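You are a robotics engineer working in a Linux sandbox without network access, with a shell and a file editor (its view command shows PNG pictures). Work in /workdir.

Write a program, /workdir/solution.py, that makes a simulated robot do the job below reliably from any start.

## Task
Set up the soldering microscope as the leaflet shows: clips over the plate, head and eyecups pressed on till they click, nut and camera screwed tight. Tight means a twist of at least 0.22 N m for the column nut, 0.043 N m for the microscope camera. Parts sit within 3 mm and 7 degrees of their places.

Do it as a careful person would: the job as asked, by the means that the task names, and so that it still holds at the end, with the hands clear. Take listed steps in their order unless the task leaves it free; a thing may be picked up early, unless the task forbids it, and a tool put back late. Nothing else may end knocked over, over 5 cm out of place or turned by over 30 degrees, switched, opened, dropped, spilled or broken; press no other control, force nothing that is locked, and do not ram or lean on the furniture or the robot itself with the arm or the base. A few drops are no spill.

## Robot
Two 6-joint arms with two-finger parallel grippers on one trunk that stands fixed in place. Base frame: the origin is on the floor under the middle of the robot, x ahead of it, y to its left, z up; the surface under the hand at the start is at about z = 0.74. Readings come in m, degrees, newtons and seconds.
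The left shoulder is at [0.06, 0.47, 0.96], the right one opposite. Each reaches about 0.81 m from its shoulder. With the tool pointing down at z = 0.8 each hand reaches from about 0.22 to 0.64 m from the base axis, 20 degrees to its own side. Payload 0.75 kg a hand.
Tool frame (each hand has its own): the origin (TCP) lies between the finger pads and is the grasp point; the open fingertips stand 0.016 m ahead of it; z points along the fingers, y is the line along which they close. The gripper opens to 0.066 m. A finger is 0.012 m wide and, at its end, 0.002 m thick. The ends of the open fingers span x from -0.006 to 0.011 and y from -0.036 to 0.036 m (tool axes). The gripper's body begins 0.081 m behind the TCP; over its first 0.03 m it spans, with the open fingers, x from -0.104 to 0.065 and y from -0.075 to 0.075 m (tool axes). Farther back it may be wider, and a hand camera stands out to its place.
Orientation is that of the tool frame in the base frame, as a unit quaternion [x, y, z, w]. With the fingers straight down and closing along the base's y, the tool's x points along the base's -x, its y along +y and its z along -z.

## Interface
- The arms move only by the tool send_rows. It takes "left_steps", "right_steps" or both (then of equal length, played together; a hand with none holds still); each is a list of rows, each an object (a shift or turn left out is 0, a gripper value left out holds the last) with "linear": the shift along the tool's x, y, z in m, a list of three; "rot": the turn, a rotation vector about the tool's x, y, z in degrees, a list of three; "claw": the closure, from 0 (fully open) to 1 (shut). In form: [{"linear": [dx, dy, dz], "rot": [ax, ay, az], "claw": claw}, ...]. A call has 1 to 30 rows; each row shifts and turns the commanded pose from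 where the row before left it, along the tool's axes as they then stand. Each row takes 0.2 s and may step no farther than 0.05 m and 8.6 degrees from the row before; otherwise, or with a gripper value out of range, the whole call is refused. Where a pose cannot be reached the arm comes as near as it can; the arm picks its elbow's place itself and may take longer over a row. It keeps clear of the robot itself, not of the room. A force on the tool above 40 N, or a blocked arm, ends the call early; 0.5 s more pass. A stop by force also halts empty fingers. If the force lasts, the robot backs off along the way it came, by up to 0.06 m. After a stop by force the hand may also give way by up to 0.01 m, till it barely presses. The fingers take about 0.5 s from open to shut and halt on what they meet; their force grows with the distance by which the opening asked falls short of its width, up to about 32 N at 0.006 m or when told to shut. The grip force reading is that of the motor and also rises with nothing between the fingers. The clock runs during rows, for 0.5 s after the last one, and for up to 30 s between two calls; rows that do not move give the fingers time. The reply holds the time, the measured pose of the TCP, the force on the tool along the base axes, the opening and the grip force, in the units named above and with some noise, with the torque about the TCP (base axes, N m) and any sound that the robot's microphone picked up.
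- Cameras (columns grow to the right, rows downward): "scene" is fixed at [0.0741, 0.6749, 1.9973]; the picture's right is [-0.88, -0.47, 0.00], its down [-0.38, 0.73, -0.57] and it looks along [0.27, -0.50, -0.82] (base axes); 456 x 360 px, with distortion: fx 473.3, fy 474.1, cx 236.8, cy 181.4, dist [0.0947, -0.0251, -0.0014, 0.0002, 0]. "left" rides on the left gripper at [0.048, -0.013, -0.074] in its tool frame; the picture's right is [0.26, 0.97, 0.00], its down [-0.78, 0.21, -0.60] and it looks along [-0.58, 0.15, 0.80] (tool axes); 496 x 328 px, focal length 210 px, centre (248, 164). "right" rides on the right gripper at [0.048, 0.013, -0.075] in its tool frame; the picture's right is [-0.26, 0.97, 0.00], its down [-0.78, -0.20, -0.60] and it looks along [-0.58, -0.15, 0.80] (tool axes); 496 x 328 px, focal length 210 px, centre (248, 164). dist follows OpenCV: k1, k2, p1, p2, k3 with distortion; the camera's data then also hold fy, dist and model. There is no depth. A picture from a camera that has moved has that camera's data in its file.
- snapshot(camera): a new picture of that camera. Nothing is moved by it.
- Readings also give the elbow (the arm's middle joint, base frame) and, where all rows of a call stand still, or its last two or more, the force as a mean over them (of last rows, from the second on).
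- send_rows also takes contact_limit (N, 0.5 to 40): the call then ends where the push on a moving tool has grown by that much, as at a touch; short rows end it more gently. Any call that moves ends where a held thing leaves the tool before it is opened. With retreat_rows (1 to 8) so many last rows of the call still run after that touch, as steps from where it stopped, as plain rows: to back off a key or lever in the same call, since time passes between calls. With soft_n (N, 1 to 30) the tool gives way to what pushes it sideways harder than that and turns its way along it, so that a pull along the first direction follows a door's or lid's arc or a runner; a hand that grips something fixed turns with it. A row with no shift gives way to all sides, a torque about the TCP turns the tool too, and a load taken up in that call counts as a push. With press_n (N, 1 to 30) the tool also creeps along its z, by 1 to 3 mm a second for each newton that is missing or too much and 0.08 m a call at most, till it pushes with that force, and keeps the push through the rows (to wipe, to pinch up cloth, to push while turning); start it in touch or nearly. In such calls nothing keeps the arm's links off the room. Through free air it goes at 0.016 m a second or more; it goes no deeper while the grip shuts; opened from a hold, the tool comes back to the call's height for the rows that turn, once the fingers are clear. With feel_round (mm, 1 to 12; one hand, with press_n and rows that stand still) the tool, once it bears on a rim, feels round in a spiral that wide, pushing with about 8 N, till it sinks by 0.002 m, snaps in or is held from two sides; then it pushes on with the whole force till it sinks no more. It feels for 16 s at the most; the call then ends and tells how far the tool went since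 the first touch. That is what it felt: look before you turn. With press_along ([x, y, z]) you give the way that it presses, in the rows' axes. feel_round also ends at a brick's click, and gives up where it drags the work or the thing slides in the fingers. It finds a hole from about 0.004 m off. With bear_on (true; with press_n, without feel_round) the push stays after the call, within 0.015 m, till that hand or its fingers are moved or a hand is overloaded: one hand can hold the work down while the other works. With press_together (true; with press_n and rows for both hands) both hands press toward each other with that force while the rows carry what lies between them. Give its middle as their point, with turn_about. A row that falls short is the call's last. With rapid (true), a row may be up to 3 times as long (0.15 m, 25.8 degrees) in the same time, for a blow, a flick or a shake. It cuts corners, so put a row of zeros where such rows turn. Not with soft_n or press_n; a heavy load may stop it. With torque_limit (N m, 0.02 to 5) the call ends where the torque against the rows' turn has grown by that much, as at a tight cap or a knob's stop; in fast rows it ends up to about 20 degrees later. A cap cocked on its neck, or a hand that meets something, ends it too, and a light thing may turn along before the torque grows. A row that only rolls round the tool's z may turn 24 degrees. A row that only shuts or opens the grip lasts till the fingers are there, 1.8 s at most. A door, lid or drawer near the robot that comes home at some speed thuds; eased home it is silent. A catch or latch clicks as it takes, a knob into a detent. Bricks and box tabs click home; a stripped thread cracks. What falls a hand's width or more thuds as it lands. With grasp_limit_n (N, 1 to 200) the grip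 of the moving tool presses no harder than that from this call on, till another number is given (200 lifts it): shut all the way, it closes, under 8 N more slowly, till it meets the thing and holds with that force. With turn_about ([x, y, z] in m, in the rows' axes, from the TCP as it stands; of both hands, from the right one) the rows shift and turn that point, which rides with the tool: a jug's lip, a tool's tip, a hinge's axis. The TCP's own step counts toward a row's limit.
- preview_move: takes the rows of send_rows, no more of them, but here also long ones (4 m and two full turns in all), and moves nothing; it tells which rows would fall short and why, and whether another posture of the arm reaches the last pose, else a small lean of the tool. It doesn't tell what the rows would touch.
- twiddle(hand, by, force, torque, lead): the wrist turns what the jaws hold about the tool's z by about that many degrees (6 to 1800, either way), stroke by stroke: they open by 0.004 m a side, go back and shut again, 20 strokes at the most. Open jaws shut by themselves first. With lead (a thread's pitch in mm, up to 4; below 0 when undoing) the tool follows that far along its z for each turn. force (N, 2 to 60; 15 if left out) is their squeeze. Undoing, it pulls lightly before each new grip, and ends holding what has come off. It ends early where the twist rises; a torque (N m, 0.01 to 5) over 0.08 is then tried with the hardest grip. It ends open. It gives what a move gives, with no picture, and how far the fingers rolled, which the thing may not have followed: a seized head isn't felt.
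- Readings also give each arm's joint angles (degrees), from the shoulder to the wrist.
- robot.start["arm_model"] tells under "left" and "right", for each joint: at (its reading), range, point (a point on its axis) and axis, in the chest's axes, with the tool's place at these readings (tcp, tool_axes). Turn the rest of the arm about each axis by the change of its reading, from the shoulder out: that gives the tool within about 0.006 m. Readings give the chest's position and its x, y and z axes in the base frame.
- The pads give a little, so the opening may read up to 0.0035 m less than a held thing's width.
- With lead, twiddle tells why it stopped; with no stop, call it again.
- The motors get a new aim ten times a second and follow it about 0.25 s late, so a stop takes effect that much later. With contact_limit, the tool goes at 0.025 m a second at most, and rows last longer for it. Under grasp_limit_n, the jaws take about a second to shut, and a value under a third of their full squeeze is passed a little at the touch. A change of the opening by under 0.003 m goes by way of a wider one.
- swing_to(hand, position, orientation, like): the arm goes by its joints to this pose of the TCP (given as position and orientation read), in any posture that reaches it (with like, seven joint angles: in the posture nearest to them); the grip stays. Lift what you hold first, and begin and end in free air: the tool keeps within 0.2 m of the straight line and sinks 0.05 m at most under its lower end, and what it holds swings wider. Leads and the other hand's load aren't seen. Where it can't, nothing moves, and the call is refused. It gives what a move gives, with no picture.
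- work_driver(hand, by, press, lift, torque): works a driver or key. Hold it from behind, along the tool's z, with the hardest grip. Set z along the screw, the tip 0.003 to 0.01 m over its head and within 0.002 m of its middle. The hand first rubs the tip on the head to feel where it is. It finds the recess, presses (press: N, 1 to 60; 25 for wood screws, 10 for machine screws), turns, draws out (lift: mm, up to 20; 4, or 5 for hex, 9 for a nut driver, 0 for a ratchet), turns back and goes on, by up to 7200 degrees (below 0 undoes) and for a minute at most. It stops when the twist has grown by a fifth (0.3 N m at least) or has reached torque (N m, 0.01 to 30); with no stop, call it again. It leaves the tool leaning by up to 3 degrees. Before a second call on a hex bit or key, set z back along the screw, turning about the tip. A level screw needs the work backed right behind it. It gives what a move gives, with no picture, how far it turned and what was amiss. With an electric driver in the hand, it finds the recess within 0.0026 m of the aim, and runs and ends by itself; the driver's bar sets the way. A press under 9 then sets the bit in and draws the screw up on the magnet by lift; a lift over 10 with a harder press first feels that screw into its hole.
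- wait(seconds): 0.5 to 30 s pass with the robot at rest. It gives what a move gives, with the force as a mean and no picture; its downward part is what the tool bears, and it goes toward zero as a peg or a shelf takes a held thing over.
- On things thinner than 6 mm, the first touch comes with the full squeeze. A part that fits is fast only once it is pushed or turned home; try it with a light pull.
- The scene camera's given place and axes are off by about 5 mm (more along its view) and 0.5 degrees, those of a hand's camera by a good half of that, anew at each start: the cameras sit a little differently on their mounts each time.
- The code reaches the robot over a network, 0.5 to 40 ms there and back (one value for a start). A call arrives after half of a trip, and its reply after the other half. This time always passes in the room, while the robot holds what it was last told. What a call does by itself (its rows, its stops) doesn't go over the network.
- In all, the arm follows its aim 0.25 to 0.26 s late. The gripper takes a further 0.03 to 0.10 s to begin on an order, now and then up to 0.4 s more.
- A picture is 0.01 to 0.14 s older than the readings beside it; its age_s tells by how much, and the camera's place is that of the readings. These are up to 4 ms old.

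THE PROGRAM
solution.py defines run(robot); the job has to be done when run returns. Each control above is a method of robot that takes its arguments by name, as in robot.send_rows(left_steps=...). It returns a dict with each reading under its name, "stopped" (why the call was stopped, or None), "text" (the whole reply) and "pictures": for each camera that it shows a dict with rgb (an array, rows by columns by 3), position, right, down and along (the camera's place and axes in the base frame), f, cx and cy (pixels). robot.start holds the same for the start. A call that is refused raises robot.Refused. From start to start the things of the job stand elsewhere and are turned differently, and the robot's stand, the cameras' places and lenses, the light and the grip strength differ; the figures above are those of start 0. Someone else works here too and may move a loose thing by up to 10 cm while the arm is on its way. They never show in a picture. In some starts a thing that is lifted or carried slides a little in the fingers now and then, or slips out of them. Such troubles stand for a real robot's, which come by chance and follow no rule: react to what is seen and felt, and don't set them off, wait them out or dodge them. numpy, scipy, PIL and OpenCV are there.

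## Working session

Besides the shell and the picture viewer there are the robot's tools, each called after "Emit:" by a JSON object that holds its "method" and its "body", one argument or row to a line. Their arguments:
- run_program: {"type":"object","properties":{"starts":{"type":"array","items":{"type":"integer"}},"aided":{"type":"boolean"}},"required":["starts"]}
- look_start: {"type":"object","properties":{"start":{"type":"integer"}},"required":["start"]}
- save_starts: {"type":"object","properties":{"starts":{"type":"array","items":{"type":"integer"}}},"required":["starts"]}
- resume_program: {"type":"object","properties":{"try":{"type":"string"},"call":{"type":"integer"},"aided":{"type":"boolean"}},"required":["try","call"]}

Start 0 reads:
t: 0.0
left_position: [0.3467, 0.0598, 0.9703]
left_orientation: [0.003, 1.0, 0.006, -0.005]
left_wrist_force: [-0.9, 0.3, -0.8]
left_moment: [-0.04, -0.01, 0.04]
left_gripper_width: 0.0661
left_finger_force: 0.1
left_joint angles: [55.0, 30.7, 0.0, 62.7, 0.1, 87.6, 54.7]
left_elbow: [0.1759, 0.3051, 1.1885]
right_position: [0.3371, -0.2459, 1.0783]
right_orientation: [-0.001, 1.0, -0.003, -0.006]
right_wrist_force: [-1.4, -0.2, -0.3]
right_moment: [-0.05, 0.02, 0.0]
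right_gripper_width: 0.0662
right_finger_force: 0.0
right_joint angles: [38.9, 0.0, 0.0, 86.6, 0.2, 94.2, 38.7]
right_elbow: [0.1042, -0.4334, 1.2592]
chest position: [-0.0001, 0.0001, 0.9598]
chest axes: [[1.0, -0.0002, 0.0], [0.0002, 1.0, 0.0], [0.0, 0.0, 1.0]]
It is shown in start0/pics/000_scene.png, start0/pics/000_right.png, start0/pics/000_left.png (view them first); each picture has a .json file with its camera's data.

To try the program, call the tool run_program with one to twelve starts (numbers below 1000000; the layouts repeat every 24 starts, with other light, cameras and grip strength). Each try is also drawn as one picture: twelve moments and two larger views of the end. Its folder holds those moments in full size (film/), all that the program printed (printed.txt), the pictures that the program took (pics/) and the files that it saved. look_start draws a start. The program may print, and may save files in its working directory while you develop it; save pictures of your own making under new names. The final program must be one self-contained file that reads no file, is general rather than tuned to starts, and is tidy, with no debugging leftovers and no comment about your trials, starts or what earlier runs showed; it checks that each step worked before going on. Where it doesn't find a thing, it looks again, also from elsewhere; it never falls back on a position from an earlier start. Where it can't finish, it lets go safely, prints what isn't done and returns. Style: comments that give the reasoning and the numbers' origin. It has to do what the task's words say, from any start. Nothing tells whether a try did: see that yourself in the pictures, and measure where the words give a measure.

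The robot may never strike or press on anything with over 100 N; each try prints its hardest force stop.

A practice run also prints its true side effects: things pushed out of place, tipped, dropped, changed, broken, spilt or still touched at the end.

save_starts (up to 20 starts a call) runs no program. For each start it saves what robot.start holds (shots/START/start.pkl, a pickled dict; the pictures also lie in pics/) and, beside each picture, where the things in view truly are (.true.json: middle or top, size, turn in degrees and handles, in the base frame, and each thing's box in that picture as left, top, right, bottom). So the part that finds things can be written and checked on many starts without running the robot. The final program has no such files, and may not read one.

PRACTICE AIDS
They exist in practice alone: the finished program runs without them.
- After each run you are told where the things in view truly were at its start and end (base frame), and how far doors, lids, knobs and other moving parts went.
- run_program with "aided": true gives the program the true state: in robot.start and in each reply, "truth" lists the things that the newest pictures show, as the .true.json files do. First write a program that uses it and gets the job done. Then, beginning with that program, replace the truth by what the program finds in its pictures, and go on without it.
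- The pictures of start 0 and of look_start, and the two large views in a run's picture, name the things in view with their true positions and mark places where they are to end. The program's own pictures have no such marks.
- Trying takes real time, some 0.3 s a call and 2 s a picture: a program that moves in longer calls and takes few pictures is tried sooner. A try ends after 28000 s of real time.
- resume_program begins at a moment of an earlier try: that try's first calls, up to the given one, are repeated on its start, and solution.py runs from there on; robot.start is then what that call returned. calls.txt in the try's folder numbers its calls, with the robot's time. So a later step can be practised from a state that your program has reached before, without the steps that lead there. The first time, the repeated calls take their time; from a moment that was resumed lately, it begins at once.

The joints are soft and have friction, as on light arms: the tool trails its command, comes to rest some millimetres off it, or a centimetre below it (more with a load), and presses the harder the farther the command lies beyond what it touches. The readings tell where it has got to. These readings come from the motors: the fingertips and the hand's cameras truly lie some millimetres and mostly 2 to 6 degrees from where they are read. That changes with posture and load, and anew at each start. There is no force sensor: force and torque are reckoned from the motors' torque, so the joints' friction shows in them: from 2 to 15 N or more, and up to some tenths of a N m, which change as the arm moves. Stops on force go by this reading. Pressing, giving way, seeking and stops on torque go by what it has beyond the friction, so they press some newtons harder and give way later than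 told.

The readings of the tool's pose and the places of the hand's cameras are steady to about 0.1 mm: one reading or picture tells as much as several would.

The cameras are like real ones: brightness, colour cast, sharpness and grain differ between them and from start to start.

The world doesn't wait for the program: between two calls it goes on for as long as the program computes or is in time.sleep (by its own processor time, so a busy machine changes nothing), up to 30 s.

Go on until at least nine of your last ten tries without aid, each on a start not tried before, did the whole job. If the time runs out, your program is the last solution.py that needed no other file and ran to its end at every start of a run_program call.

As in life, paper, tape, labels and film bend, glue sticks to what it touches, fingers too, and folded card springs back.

```bash
cd /workdir && ls -laR . | head -50 && cat start0/pics/*.json && nproc && free -g
```

```text
.:
total 16
drwxr-xr-x  4 agent agent 4096 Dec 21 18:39 .
drwxr-xr-x 22 root  root  4096 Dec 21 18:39 ..
drwxr-xr-x  2 agent agent 4096 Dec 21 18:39 pics
drwxr-xr-x  3 agent agent 4096 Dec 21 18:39 start0

./pics:
total 8
drwxr-xr-x 2 agent agent 4096 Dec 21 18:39 .
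drwxr-xr-x 4 agent agent 4096 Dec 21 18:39 ..

./start0:
total 12
drwxr-xr-x 3 agent agent 4096 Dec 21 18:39 .
drwxr-xr-x 4 agent agent 4096 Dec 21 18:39 ..
drwxr-xr-x 2 agent agent 4096 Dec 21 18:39 pics

./start0/pics:
total 720
drwxr-xr-x 2 agent agent   4096 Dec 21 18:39 .
drwxr-xr-x 3 agent agent   4096 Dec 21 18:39 ..
-rw-r--r-- 1 agent agent    196 Jan  1  1970 000_left.json
-rw-r--r-- 1 agent agent 231016 Jan  1  1970 000_left.png
-rw-r--r-- 1 agent agent    199 Jan  1  1970 000_right.json
-rw-r--r-- 1 agent agent 228341 Jan  1  1970 000_right.png
-rw-r--r-- 1 agent agent    278 Jan  1  1970 000_scene.json
-rw-r--r-- 1 agent agent 253174 Jan  1  1970 000_scene.png
{"position": [0.2993, 0.0468, 1.0439], "right": [-0.2508, 0.968, 0.0151], "down": [0.7823, 0.1934, 0.5921], "along": [0.5702, 0.1603, -0.8057], "f": 210.4, "cx": 248.0, "cy": 164.0, "age_s": 0.07}{"position": [0.2894, -0.232, 1.1549], "right": [0.2543, 0.9671, -0.0081], "down": [0.7826, -0.2009, 0.5892], "along": [0.5682, -0.1562, -0.808], "f": 210.4, "cx": 248.0, "cy": 164.0, "age_s": 0.077}{"position": [0.0741, 0.6749, 1.9973], "right": [-0.8846, -0.4663, 0.0], "down": [-0.3831, 0.7268, -0.5701], "along": [0.2658, -0.5043, -0.8216], "f": 473.3, "cx": 236.8, "cy": 181.4, "fy": 474.1, "dist": [0.0947, -0.0251, -0.0014, 0.0002, 0], "model": "radial", "age_s": 0.077}2
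               total        used        free      shared  buff/cache   available
Mem:               3           0           3           0           0           3
Swap:              0           0           0
```

View /workdir/start0/pics/000_scene.png

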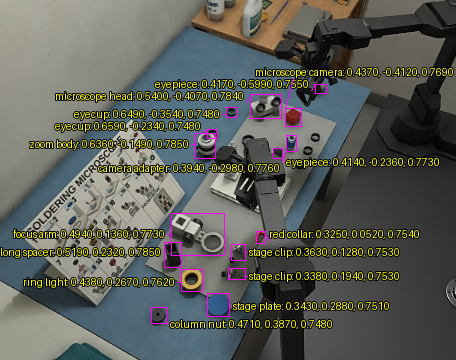

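View /workdir/start0/pics/000_right.png

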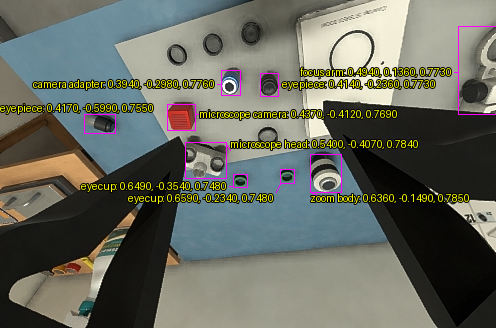

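View /workdir/start0/pics/000_left.png

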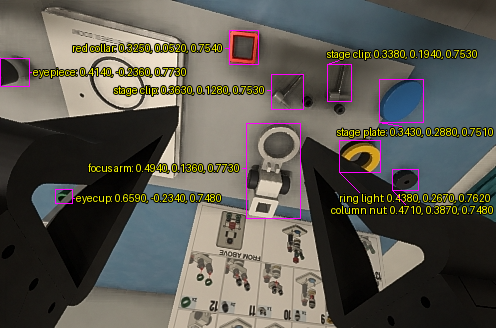

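Emit:
{"method": "save_starts", "body": {
  "starts": [0,1,2,3,4,5,6,7,8,9,10,11]
}}

```text
shots/0: start.pkl, pics/000_scene.true.json, pics/000_right.true.json, pics/000_left.true.json
shots/1: start.pkl, pics/000_scene.true.json, pics/000_right.true.json, pics/000_left.true.json
shots/2: start.pkl, pics/000_scene.true.json, pics/000_right.true.json, pics/000_left.true.json
shots/3: start.pkl, pics/000_scene.true.json, pics/000_right.true.json, pics/000_left.true.json
shots/4: start.pkl, pics/000_scene.true.json, pics/000_right.true.json, pics/000_left.true.json
shots/5: start.pkl, pics/000_scene.true.json, pics/000_right.true.json, pics/000_left.true.json
shots/6: start.pkl, pics/000_scene.true.json, pics/000_right.true.json, pics/000_left.true.json
shots/7: start.pkl, pics/000_scene.true.json, pics/000_right.true.json, pics/000_left.true.json
shots/8: start.pkl, pics/000_scene.true.json, pics/000_right.true.json, pics/000_left.true.json
shots/9: start.pkl, pics/000_scene.true.json, pics/000_right.true.json, pics/000_left.true.json
shots/10: start.pkl, pics/000_scene.true.json, pics/000_right.true.json, pics/000_left.true.json
shots/11: start.pkl, pics/000_scene.true.json, pics/000_right.true.json, pics/000_left.true.json
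```

Emit:
{"method": "look_start", "body": {
  "start": 1
}}

```text
t: 0.0
left_position: [0.3039, 0.18, 1.078]
left_orientation: [0.001, 1.0, 0.004, -0.005]
left_wrist_force: [0.7, 0.7, 0.6]
left_moment: [0.0, 0.01, -0.01]
left_gripper_width: 0.0661
left_finger_force: 0.1
left_joint angles: [49.9, 4.5, 0.0, 81.1, 0.2, 95.3, 49.7]
left_elbow: [0.1139, 0.4059, 1.2561]
right_position: [0.3486, -0.0494, 0.9697]
right_orientation: [-0.003, 1.0, -0.007, -0.004]
right_wrist_force: [-0.6, -0.4, 0.0]
right_moment: [-0.01, -0.06, 0.01]
right_gripper_width: 0.066
right_finger_force: 0.1
right_joint angles: [55.5, 33.1, 0.0, 58.7, 0.0, 89.2, 55.2]
right_elbow: [0.1795, -0.2915, 1.1776]
chest position: [-0.0, -0.0003, 0.9598]
chest axes: [[1.0, 0.0, 0.0], [0.0, 1.0, 0.0], [0.0, 0.0, 1.0]]
pictures: runs/002_start1/pics/000_scene.png, runs/002_start1/pics/000_right.png, runs/002_start1/pics/000_left.png
```

```bash
cd /workdir && ls shots/0 shots/0/pics && cat shots/0/pics/000_scene.true.json; echo; python3 -c "
import pickle
d=pickle.load(open('shots/0/start.pkl','rb'))
for k,v in d.items():
    if k=='pictures':
        for c,p in v.items(): print(c,{a:(b if a!='rgb' else b.shape) for a,b in p.items()})
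    else: print(k,':',v)
"; python3 -c "import sys,numpy,scipy,cv2,PIL;print(sys.version,numpy.__version__,scipy.__version__,cv2.__version__,PIL.__version__)"; pip list 2>/dev/null; which gcc g++ cc
```

```text
shots/0:
pics
start.pkl

shots/0/pics:
000_left.json
000_left.png
000_left.true.json
000_right.json
000_right.png
000_right.true.json
000_scene.json
000_scene.png
000_scene.true.json
{"time_s": 0.0, "things": [{"name": "stage plate", "centre": [0.343, 0.288, 0.751], "size": [0.06, 0.06, 0.01], "yaw": -151.0, "tilt": 13, "foot_top_z": [0.737, 0.766], "box": [207, 293, 229, 316]}, {"name": "stage clip", "centre": [0.363, 0.128, 0.753], "size": [0.013, 0.048, 0.032], "yaw": -27.0, "tilt": 90, "foot_top_z": [0.745, 0.761], "box": [231, 244, 245, 260]}, {"name": "stage clip", "centre": [0.338, 0.194, 0.753], "size": [0.013, 0.048, 0.032], "yaw": 12.0, "tilt": 90, "foot_top_z": [0.745, 0.761], "box": [228, 268, 245, 279]}, {"name": "long spacer", "centre": [0.519, 0.232, 0.785], "size": [0.034, 0.034, 0.075], "yaw": 133.0, "tilt": 0, "foot_top_z": [0.748, 0.823], "box": [164, 242, 181, 267]}, {"name": "focus arm", "centre": [0.494, 0.136, 0.773], "size": [0.07, 0.16, 0.05], "yaw": -90.0, "tilt": 0, "foot_top_z": [0.748, 0.798], "box": [171, 213, 224, 255]}, {"name": "red collar", "centre": [0.325, 0.052, 0.754], "size": [0.034, 0.034, 0.012], "yaw": -173.0, "tilt": 0, "foot_top_z": [0.748, 0.76], "box": [256, 231, 265, 243]}, {"name": "ring light", "centre": [0.438, 0.267, 0.762], "size": [0.059, 0.059, 0.029], "yaw": -145.0, "tilt": 0, "foot_top_z": [0.748, 0.777], "box": [181, 269, 202, 291]}, {"name": "zoom body", "centre": [0.636, -0.149, 0.785], "size": [0.056, 0.069, 0.09], "yaw": -61.0, "tilt": 0, "foot_top_z": [0.74, 0.83], "box": [195, 133, 215, 158]}, {"name":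 "eyepiece", "centre": [0.414, -0.236, 0.773], "size": [0.03, 0.03, 0.05], "yaw": -5.0, "tilt": 0, "foot_top_z": [0.748, 0.798], "box": [273, 148, 282, 158]}, {"name": "eyepiece", "centre": [0.417, -0.599, 0.755], "size": [0.03, 0.03, 0.05], "yaw": -38.0, "tilt": 90, "foot_top_z": [0.734, 0.776], "box": [315, 84, 326, 93]}, {"name": "camera adapter", "centre": [0.394, -0.298, 0.776], "size": [0.03, 0.03, 0.056], "yaw": -173.0, "tilt": 0, "foot_top_z": [0.748, 0.804], "box": [286, 135, 296, 151]}, {"name": "column nut", "centre": [0.471, 0.387, 0.748], "size": [0.038, 0.038, 0.017], "yaw": 69.0, "tilt": 0, "foot_top_z": [0.74, 0.757], "box": [151, 307, 166, 323]}, {"name": "microscope head", "centre": [0.54, -0.407, 0.784], "size": [0.094, 0.071, 0.072], "yaw": -126.0, "tilt": 0, "foot_top_z": [0.748, 0.82], "box": [250, 94, 281, 118]}, {"name": "eyecup", "centre": [0.659, -0.234, 0.748], "size": [0.036, 0.034, 0.016], "yaw": 129.0, "tilt": 0, "foot_top_z": [0.74, 0.756], "box": [207, 129, 217, 138]}, {"name": "eyecup", "centre": [0.649, -0.354, 0.748], "size": [0.036, 0.034, 0.016], "yaw": -164.0, "tilt": 0, "foot_top_z": [0.74, 0.756], "box": [226, 107, 236, 117]}, {"name": "microscope camera", "centre": [0.437, -0.412, 0.769], "size": [0.04, 0.04, 0.042], "yaw": 76.0, "tilt": 0, "foot_top_z": [0.748, 0.79], "box": [285, 108, 301, 126]}]}
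stopped : None
text : t: 0.0
left_position: [0.3467, 0.0598, 0.9703]
left_orientation: [0.003, 1.0, 0.006, -0.005]
left_wrist_force: [-0.9, 0.3, -0.8]
left_moment: [-0.04, -0.01, 0.04]
left_gripper_width: 0.0661
left_finger_force: 0.1
left_joint angles: [55.0, 30.7, 0.0, 62.7, 0.1, 87.6, 54.7]
left_elbow: [0.1759, 0.3051, 1.1885]
right_position: [0.3371, -0.2459, 1.0783]
right_orientation: [-0.001, 1.0, -0.003, -0.006]
right_wrist_force: [-1.4, -0.2, -0.3]
right_moment: [-0.05, 0.02, 0.0]
right_gripper_width: 0.0662
right_finger_force: 0.0
right_joint angles: [38.9, 0.0, 0.0, 86.6, 0.2, 94.2, 38.7]
right_elbow: [0.1042, -0.4334, 1.2592]
chest position: [-0.0001, 0.0001, 0.9598]
chest axes: [[1.0, -0.0002, 0.0], [0.0002, 1.0, 0.0], [0.0, 0.0, 1.0]]
t : 0.0
left_position : [0.3467, 0.0598, 0.9703]
left_orientation : [0.003, 1.0, 0.006, -0.005]
left_wrist_force : [-0.9, 0.3, -0.8]
left_moment : [-0.04, -0.01, 0.04]
left_gripper_width : 0.0661
left_finger_force : 0.1
left_joint angles : [55.0, 30.7, 0.0, 62.7, 0.1, 87.6, 54.7]
left_elbow : [0.1759, 0.3051, 1.1885]
right_position : [0.3371, -0.2459, 1.0783]
right_orientation : [-0.001, 1.0, -0.003, -0.006]
right_wrist_force : [-1.4, -0.2, -0.3]
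right_moment : [-0.05, 0.02, 0.0]
right_gripper_width : 0.0662
right_finger_force : 0.0
right_joint angles : [38.9, 0.0, 0.0, 86.6, 0.2, 94.2, 38.7]
right_elbow : [0.1042, -0.4334, 1.2592]
chest position : [-0.0001, 0.0001, 0.9598]
chest axes : [[1.0, -0.0002, 0.0], [0.0002, 1.0, 0.0], [0.0, 0.0, 1.0]]
scene {'position': array([0.0741, 0.6749, 1.9973]), 'right': array([-0.8846, -0.4663,  0.    ]), 'down': array([-0.3831,  0.7268, -0.5701]), 'along': array([ 0.2658, -0.5043, -0.8216]), 'f': 473.3, 'cx': 236.8, 'cy': 181.4, 'fy': 474.1, 'dist': array([ 0.0947, -0.0251, -0.0014,  0.0002,  0.    ]), 'model': 'radial', 'age_s': 0.077, 'rgb': (360, 456, 3)}
right {'position': array([ 0.2894, -0.232 ,  1.1549]), 'right': array([ 0.2543,  0.9671, -0.0081]), 'down': array([ 0.7826, -0.2009,  0.5892]), 'along': array([ 0.5682, -0.1562, -0.808 ]), 'f': 210.4, 'cx': 248.0, 'cy': 164.0, 'age_s': 0.077, 'rgb': (328, 496, 3)}
left {'position': array([0.2993, 0.0468, 1.0439]), 'right': array([-0.2508,  0.968 ,  0.0151]), 'down': array([0.7823, 0.1934, 0.5921]), 'along': array([ 0.5702,  0.1603, -0.8057]), 'f': 210.4, 'cx': 248.0, 'cy': 164.0, 'age_s': 0.07, 'rgb': (328, 496, 3)}
arm_model : {'left': {'at': [55.0, 30.68, 0.0, 62.66, 0.1, 87.61, 54.67], 'range': [[-175.0, 175.0], [-104.0, 70.0], [0.0, 0.0], [2.0, 178.0], [-175.0, 175.0], [-105.0, 126.0], [-175.0, 175.0]], 'point': [[0.06, 0.47, -0.048], [0.06, 0.47, 0.0], [0.06, 0.47, 0.0], [0.1772, 0.3026, 0.2276], [0.2917, 0.1391, 0.216], [0.3489, 0.0573, 0.2101], [0.3478, 0.0586, 0.1054]], 'axis': [[0.0, 0.0, -1.0], [0.8192, 0.5735, 0.0], [0.0, 0.0, 0.0], [0.8192, 0.5735, 0.0], [-0.5726, 0.8178, 0.0583], [0.8191, 0.5736, -0.0018], [0.0109, -0.0125, 0.9999]], 'slides': [False, False, False, False, False, False, False], 'tcp': [0.3468, 0.0598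, 0.0104], 'tool_axes': [[-0.9999, 0.0049, 0.0102], [0.005, 0.9999, 0.0125], [-0.0101, 0.0125, -0.9999]]}, 'right': {'at': [38.85, 0.02, 0.0, 86.56, 0.18, 94.2, 38.7], 'range': [[-175.0, 175.0], [-104.0, 70.0], [0.0, 0.0], [2.0, 178.0], [-175.0, 175.0], [-105.0, 126.0], [-175.0, 175.0]], 'point': [[0.06, -0.47, -0.0481], [0.06, -0.47, 0.0], [0.06, -0.47, 0.0], [0.1064, -0.4326, 0.3], [0.2619, -0.3074, 0.3119], [0.3397, -0.2447, 0.3179], [0.3383, -0.2454, 0.2132]], 'axis': [[0.0, 0.0, 1.0], [-0.6273, 0.7788, 0.0], [0.0, 0.0, 0.0], [-0.6273, 0.7788, 0.0], [0.7774, 0.6262, 0.0598], [-0.6274, 0.7787, 0.0032], [-0.0125, -0.006, -0.9999]], 'slides': [False, False, False, False, False, False, False], 'tcp': [0.3372, -0.2459, 0.1182], 'tool_axes': [[-0.9999, -0.0021, 0.0118], [-0.0021, 1.0, -0.0059], [-0.0118, -0.006, -0.9999]]}}
3.13.15 (main, Aug  5 2026, 12:25:43) [GCC 15.3.0] 2.3.5 1.16.1 4.12.0 12.3.0which: no gcc in (/usr/local/sbin:/usr/local/bin:/usr/sbin:/usr/bin:/sbin:/bin)
which: no g++ in (/usr/local/sbin:/usr/local/bin:/usr/sbin:/usr/bin:/sbin:/bin)
which: no cc in (/usr/local/sbin:/usr/local/bin:/usr/sbin:/usr/bin:/sbin:/bin)
```

View /workdir/runs/002_start1/pics/000_scene.png

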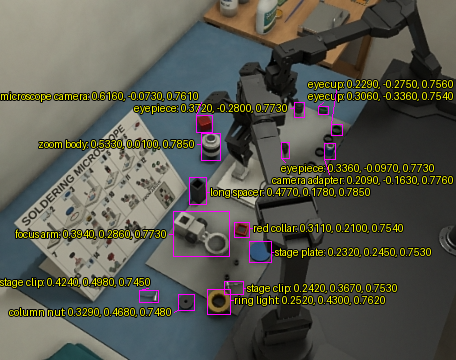

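View /workdir/v/a.png

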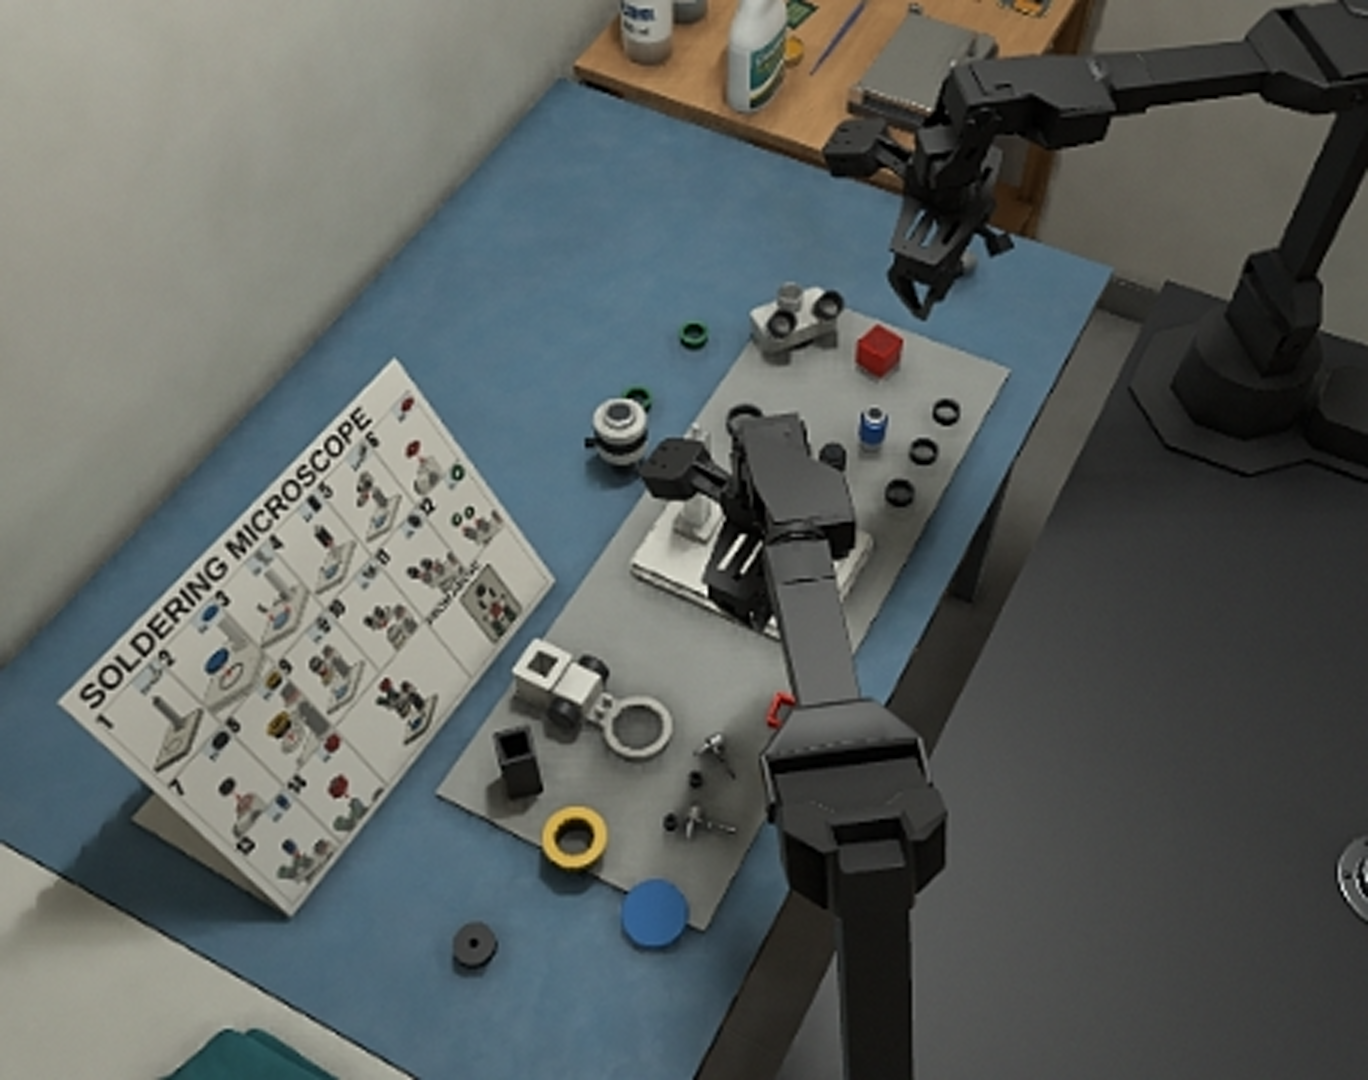

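View /workdir/v/b.png

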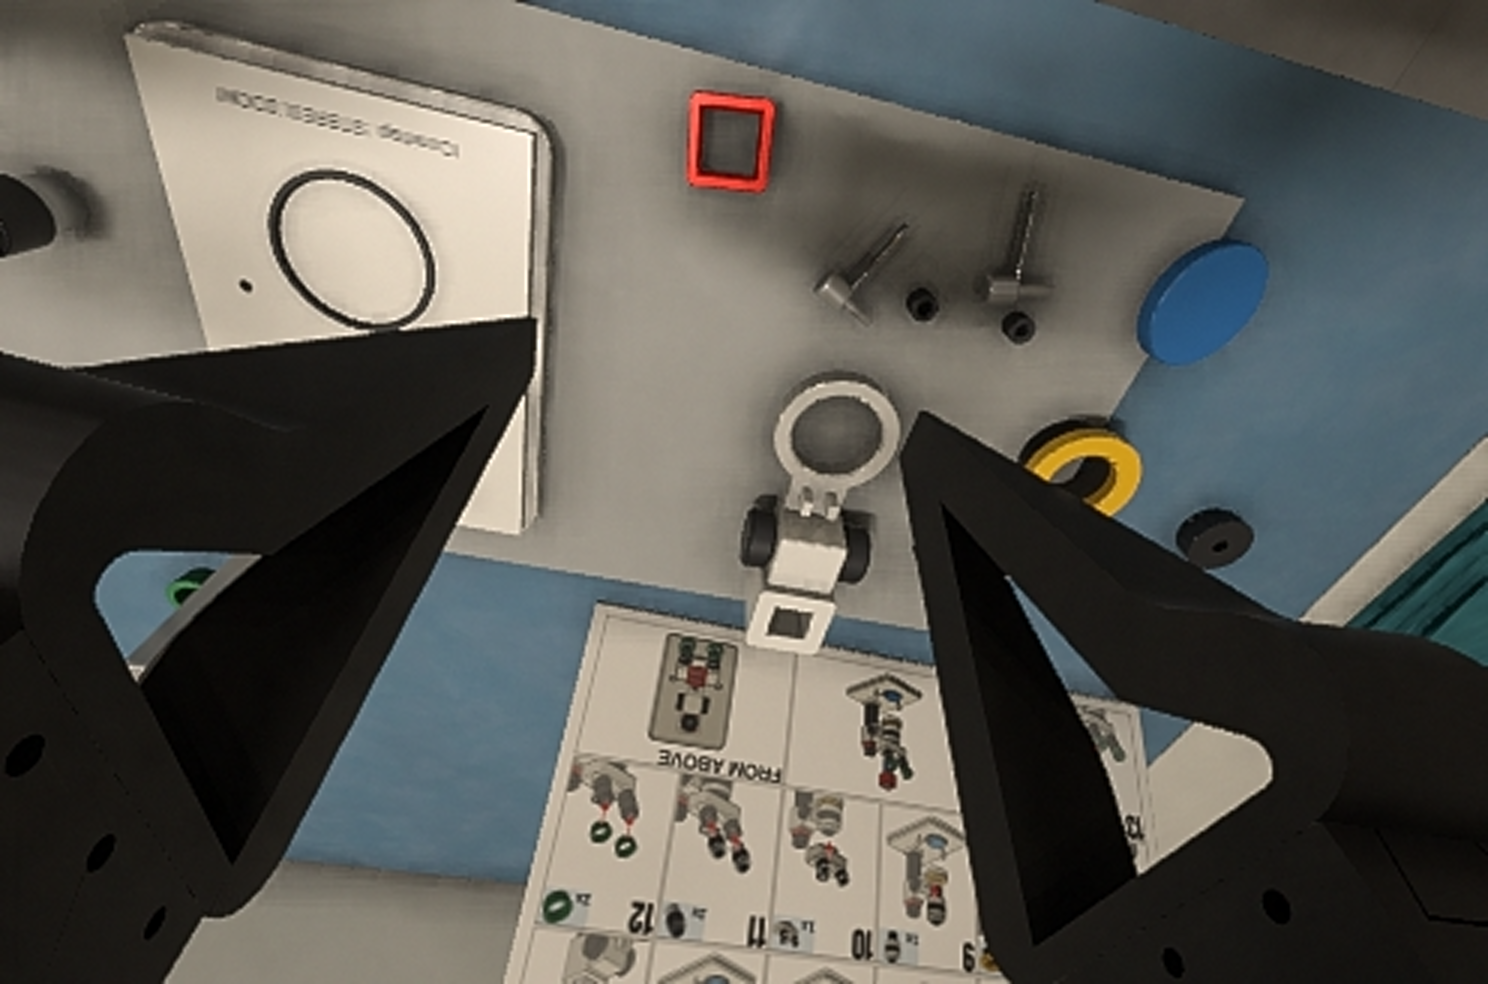

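View /workdir/v/c.png

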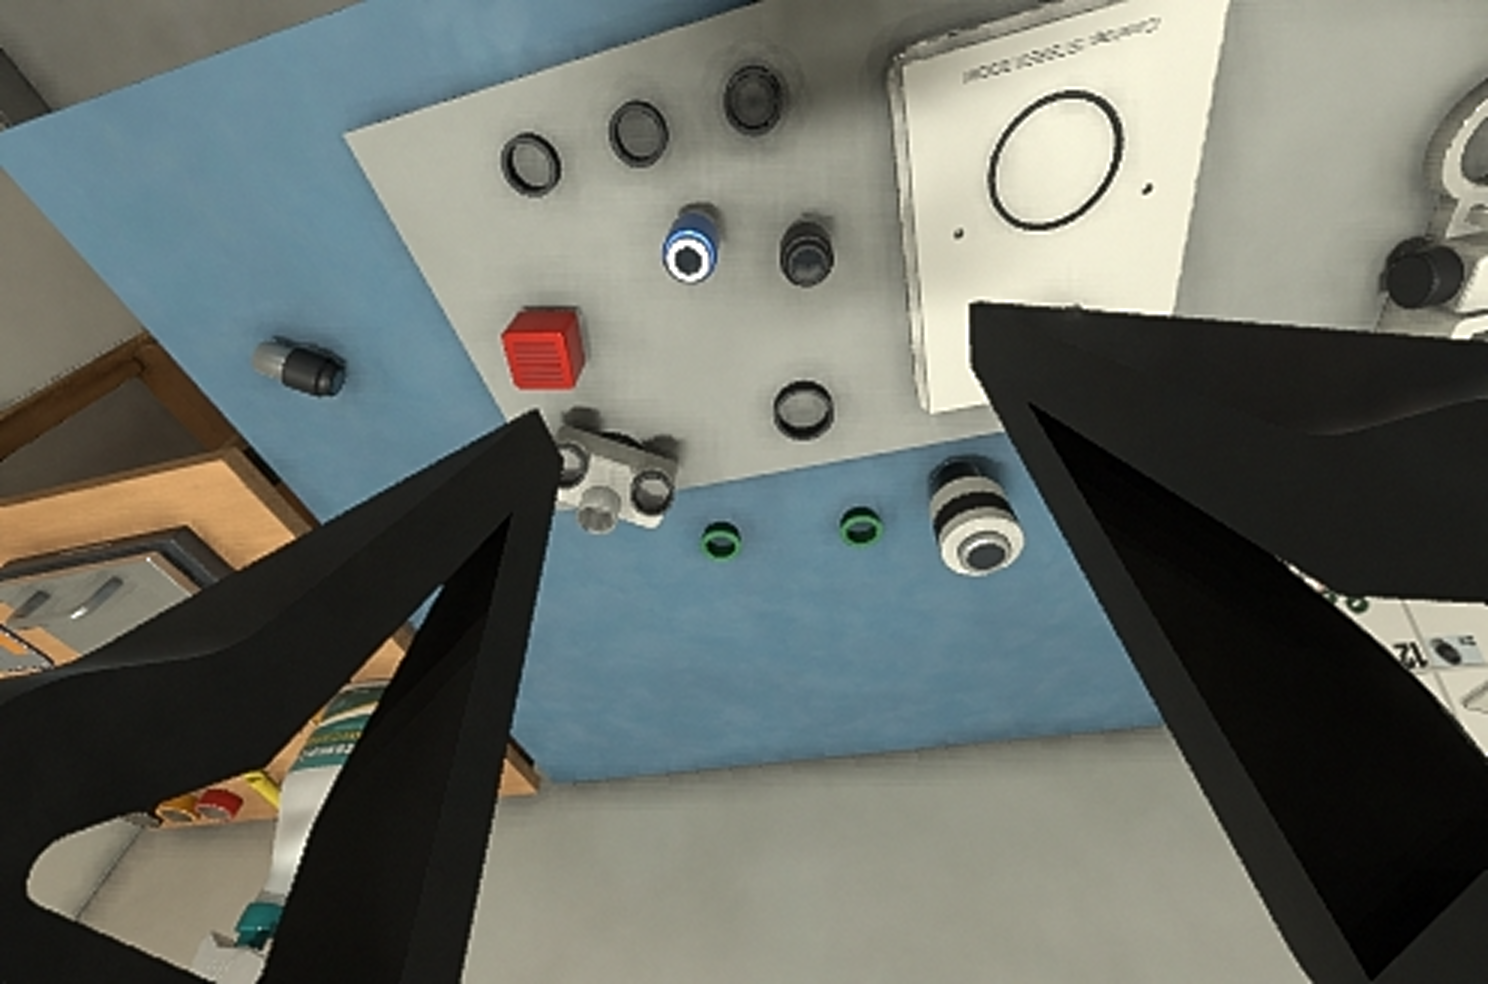

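Emit:
{"method": "save_starts", "body": {
  "starts": [12,13,14,15,16,17,18,19,20,21,22,23]
}}

```text
shots/12: start.pkl, pics/000_scene.true.json, pics/000_right.true.json, pics/000_left.true.json
shots/13: start.pkl, pics/000_scene.true.json, pics/000_right.true.json, pics/000_left.true.json
shots/14: start.pkl, pics/000_scene.true.json, pics/000_right.true.json, pics/000_left.true.json
shots/15: start.pkl, pics/000_scene.true.json, pics/000_right.true.json, pics/000_left.true.json
shots/16: start.pkl, pics/000_scene.true.json, pics/000_right.true.json, pics/000_left.true.json
shots/17: start.pkl, pics/000_scene.true.json, pics/000_right.true.json, pics/000_left.true.json
shots/18: start.pkl, pics/000_scene.true.json, pics/000_right.true.json, pics/000_left.true.json
shots/19: start.pkl, pics/000_scene.true.json, pics/000_right.true.json, pics/000_left.true.json
shots/20: start.pkl, pics/000_scene.true.json, pics/000_right.true.json, pics/000_left.true.json
shots/21: start.pkl, pics/000_scene.true.json, pics/000_right.true.json, pics/000_left.true.json
shots/22: start.pkl, pics/000_scene.true.json, pics/000_right.true.json, pics/000_left.true.json
shots/23: start.pkl, pics/000_scene.true.json, pics/000_right.true.json, pics/000_left.true.json
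```

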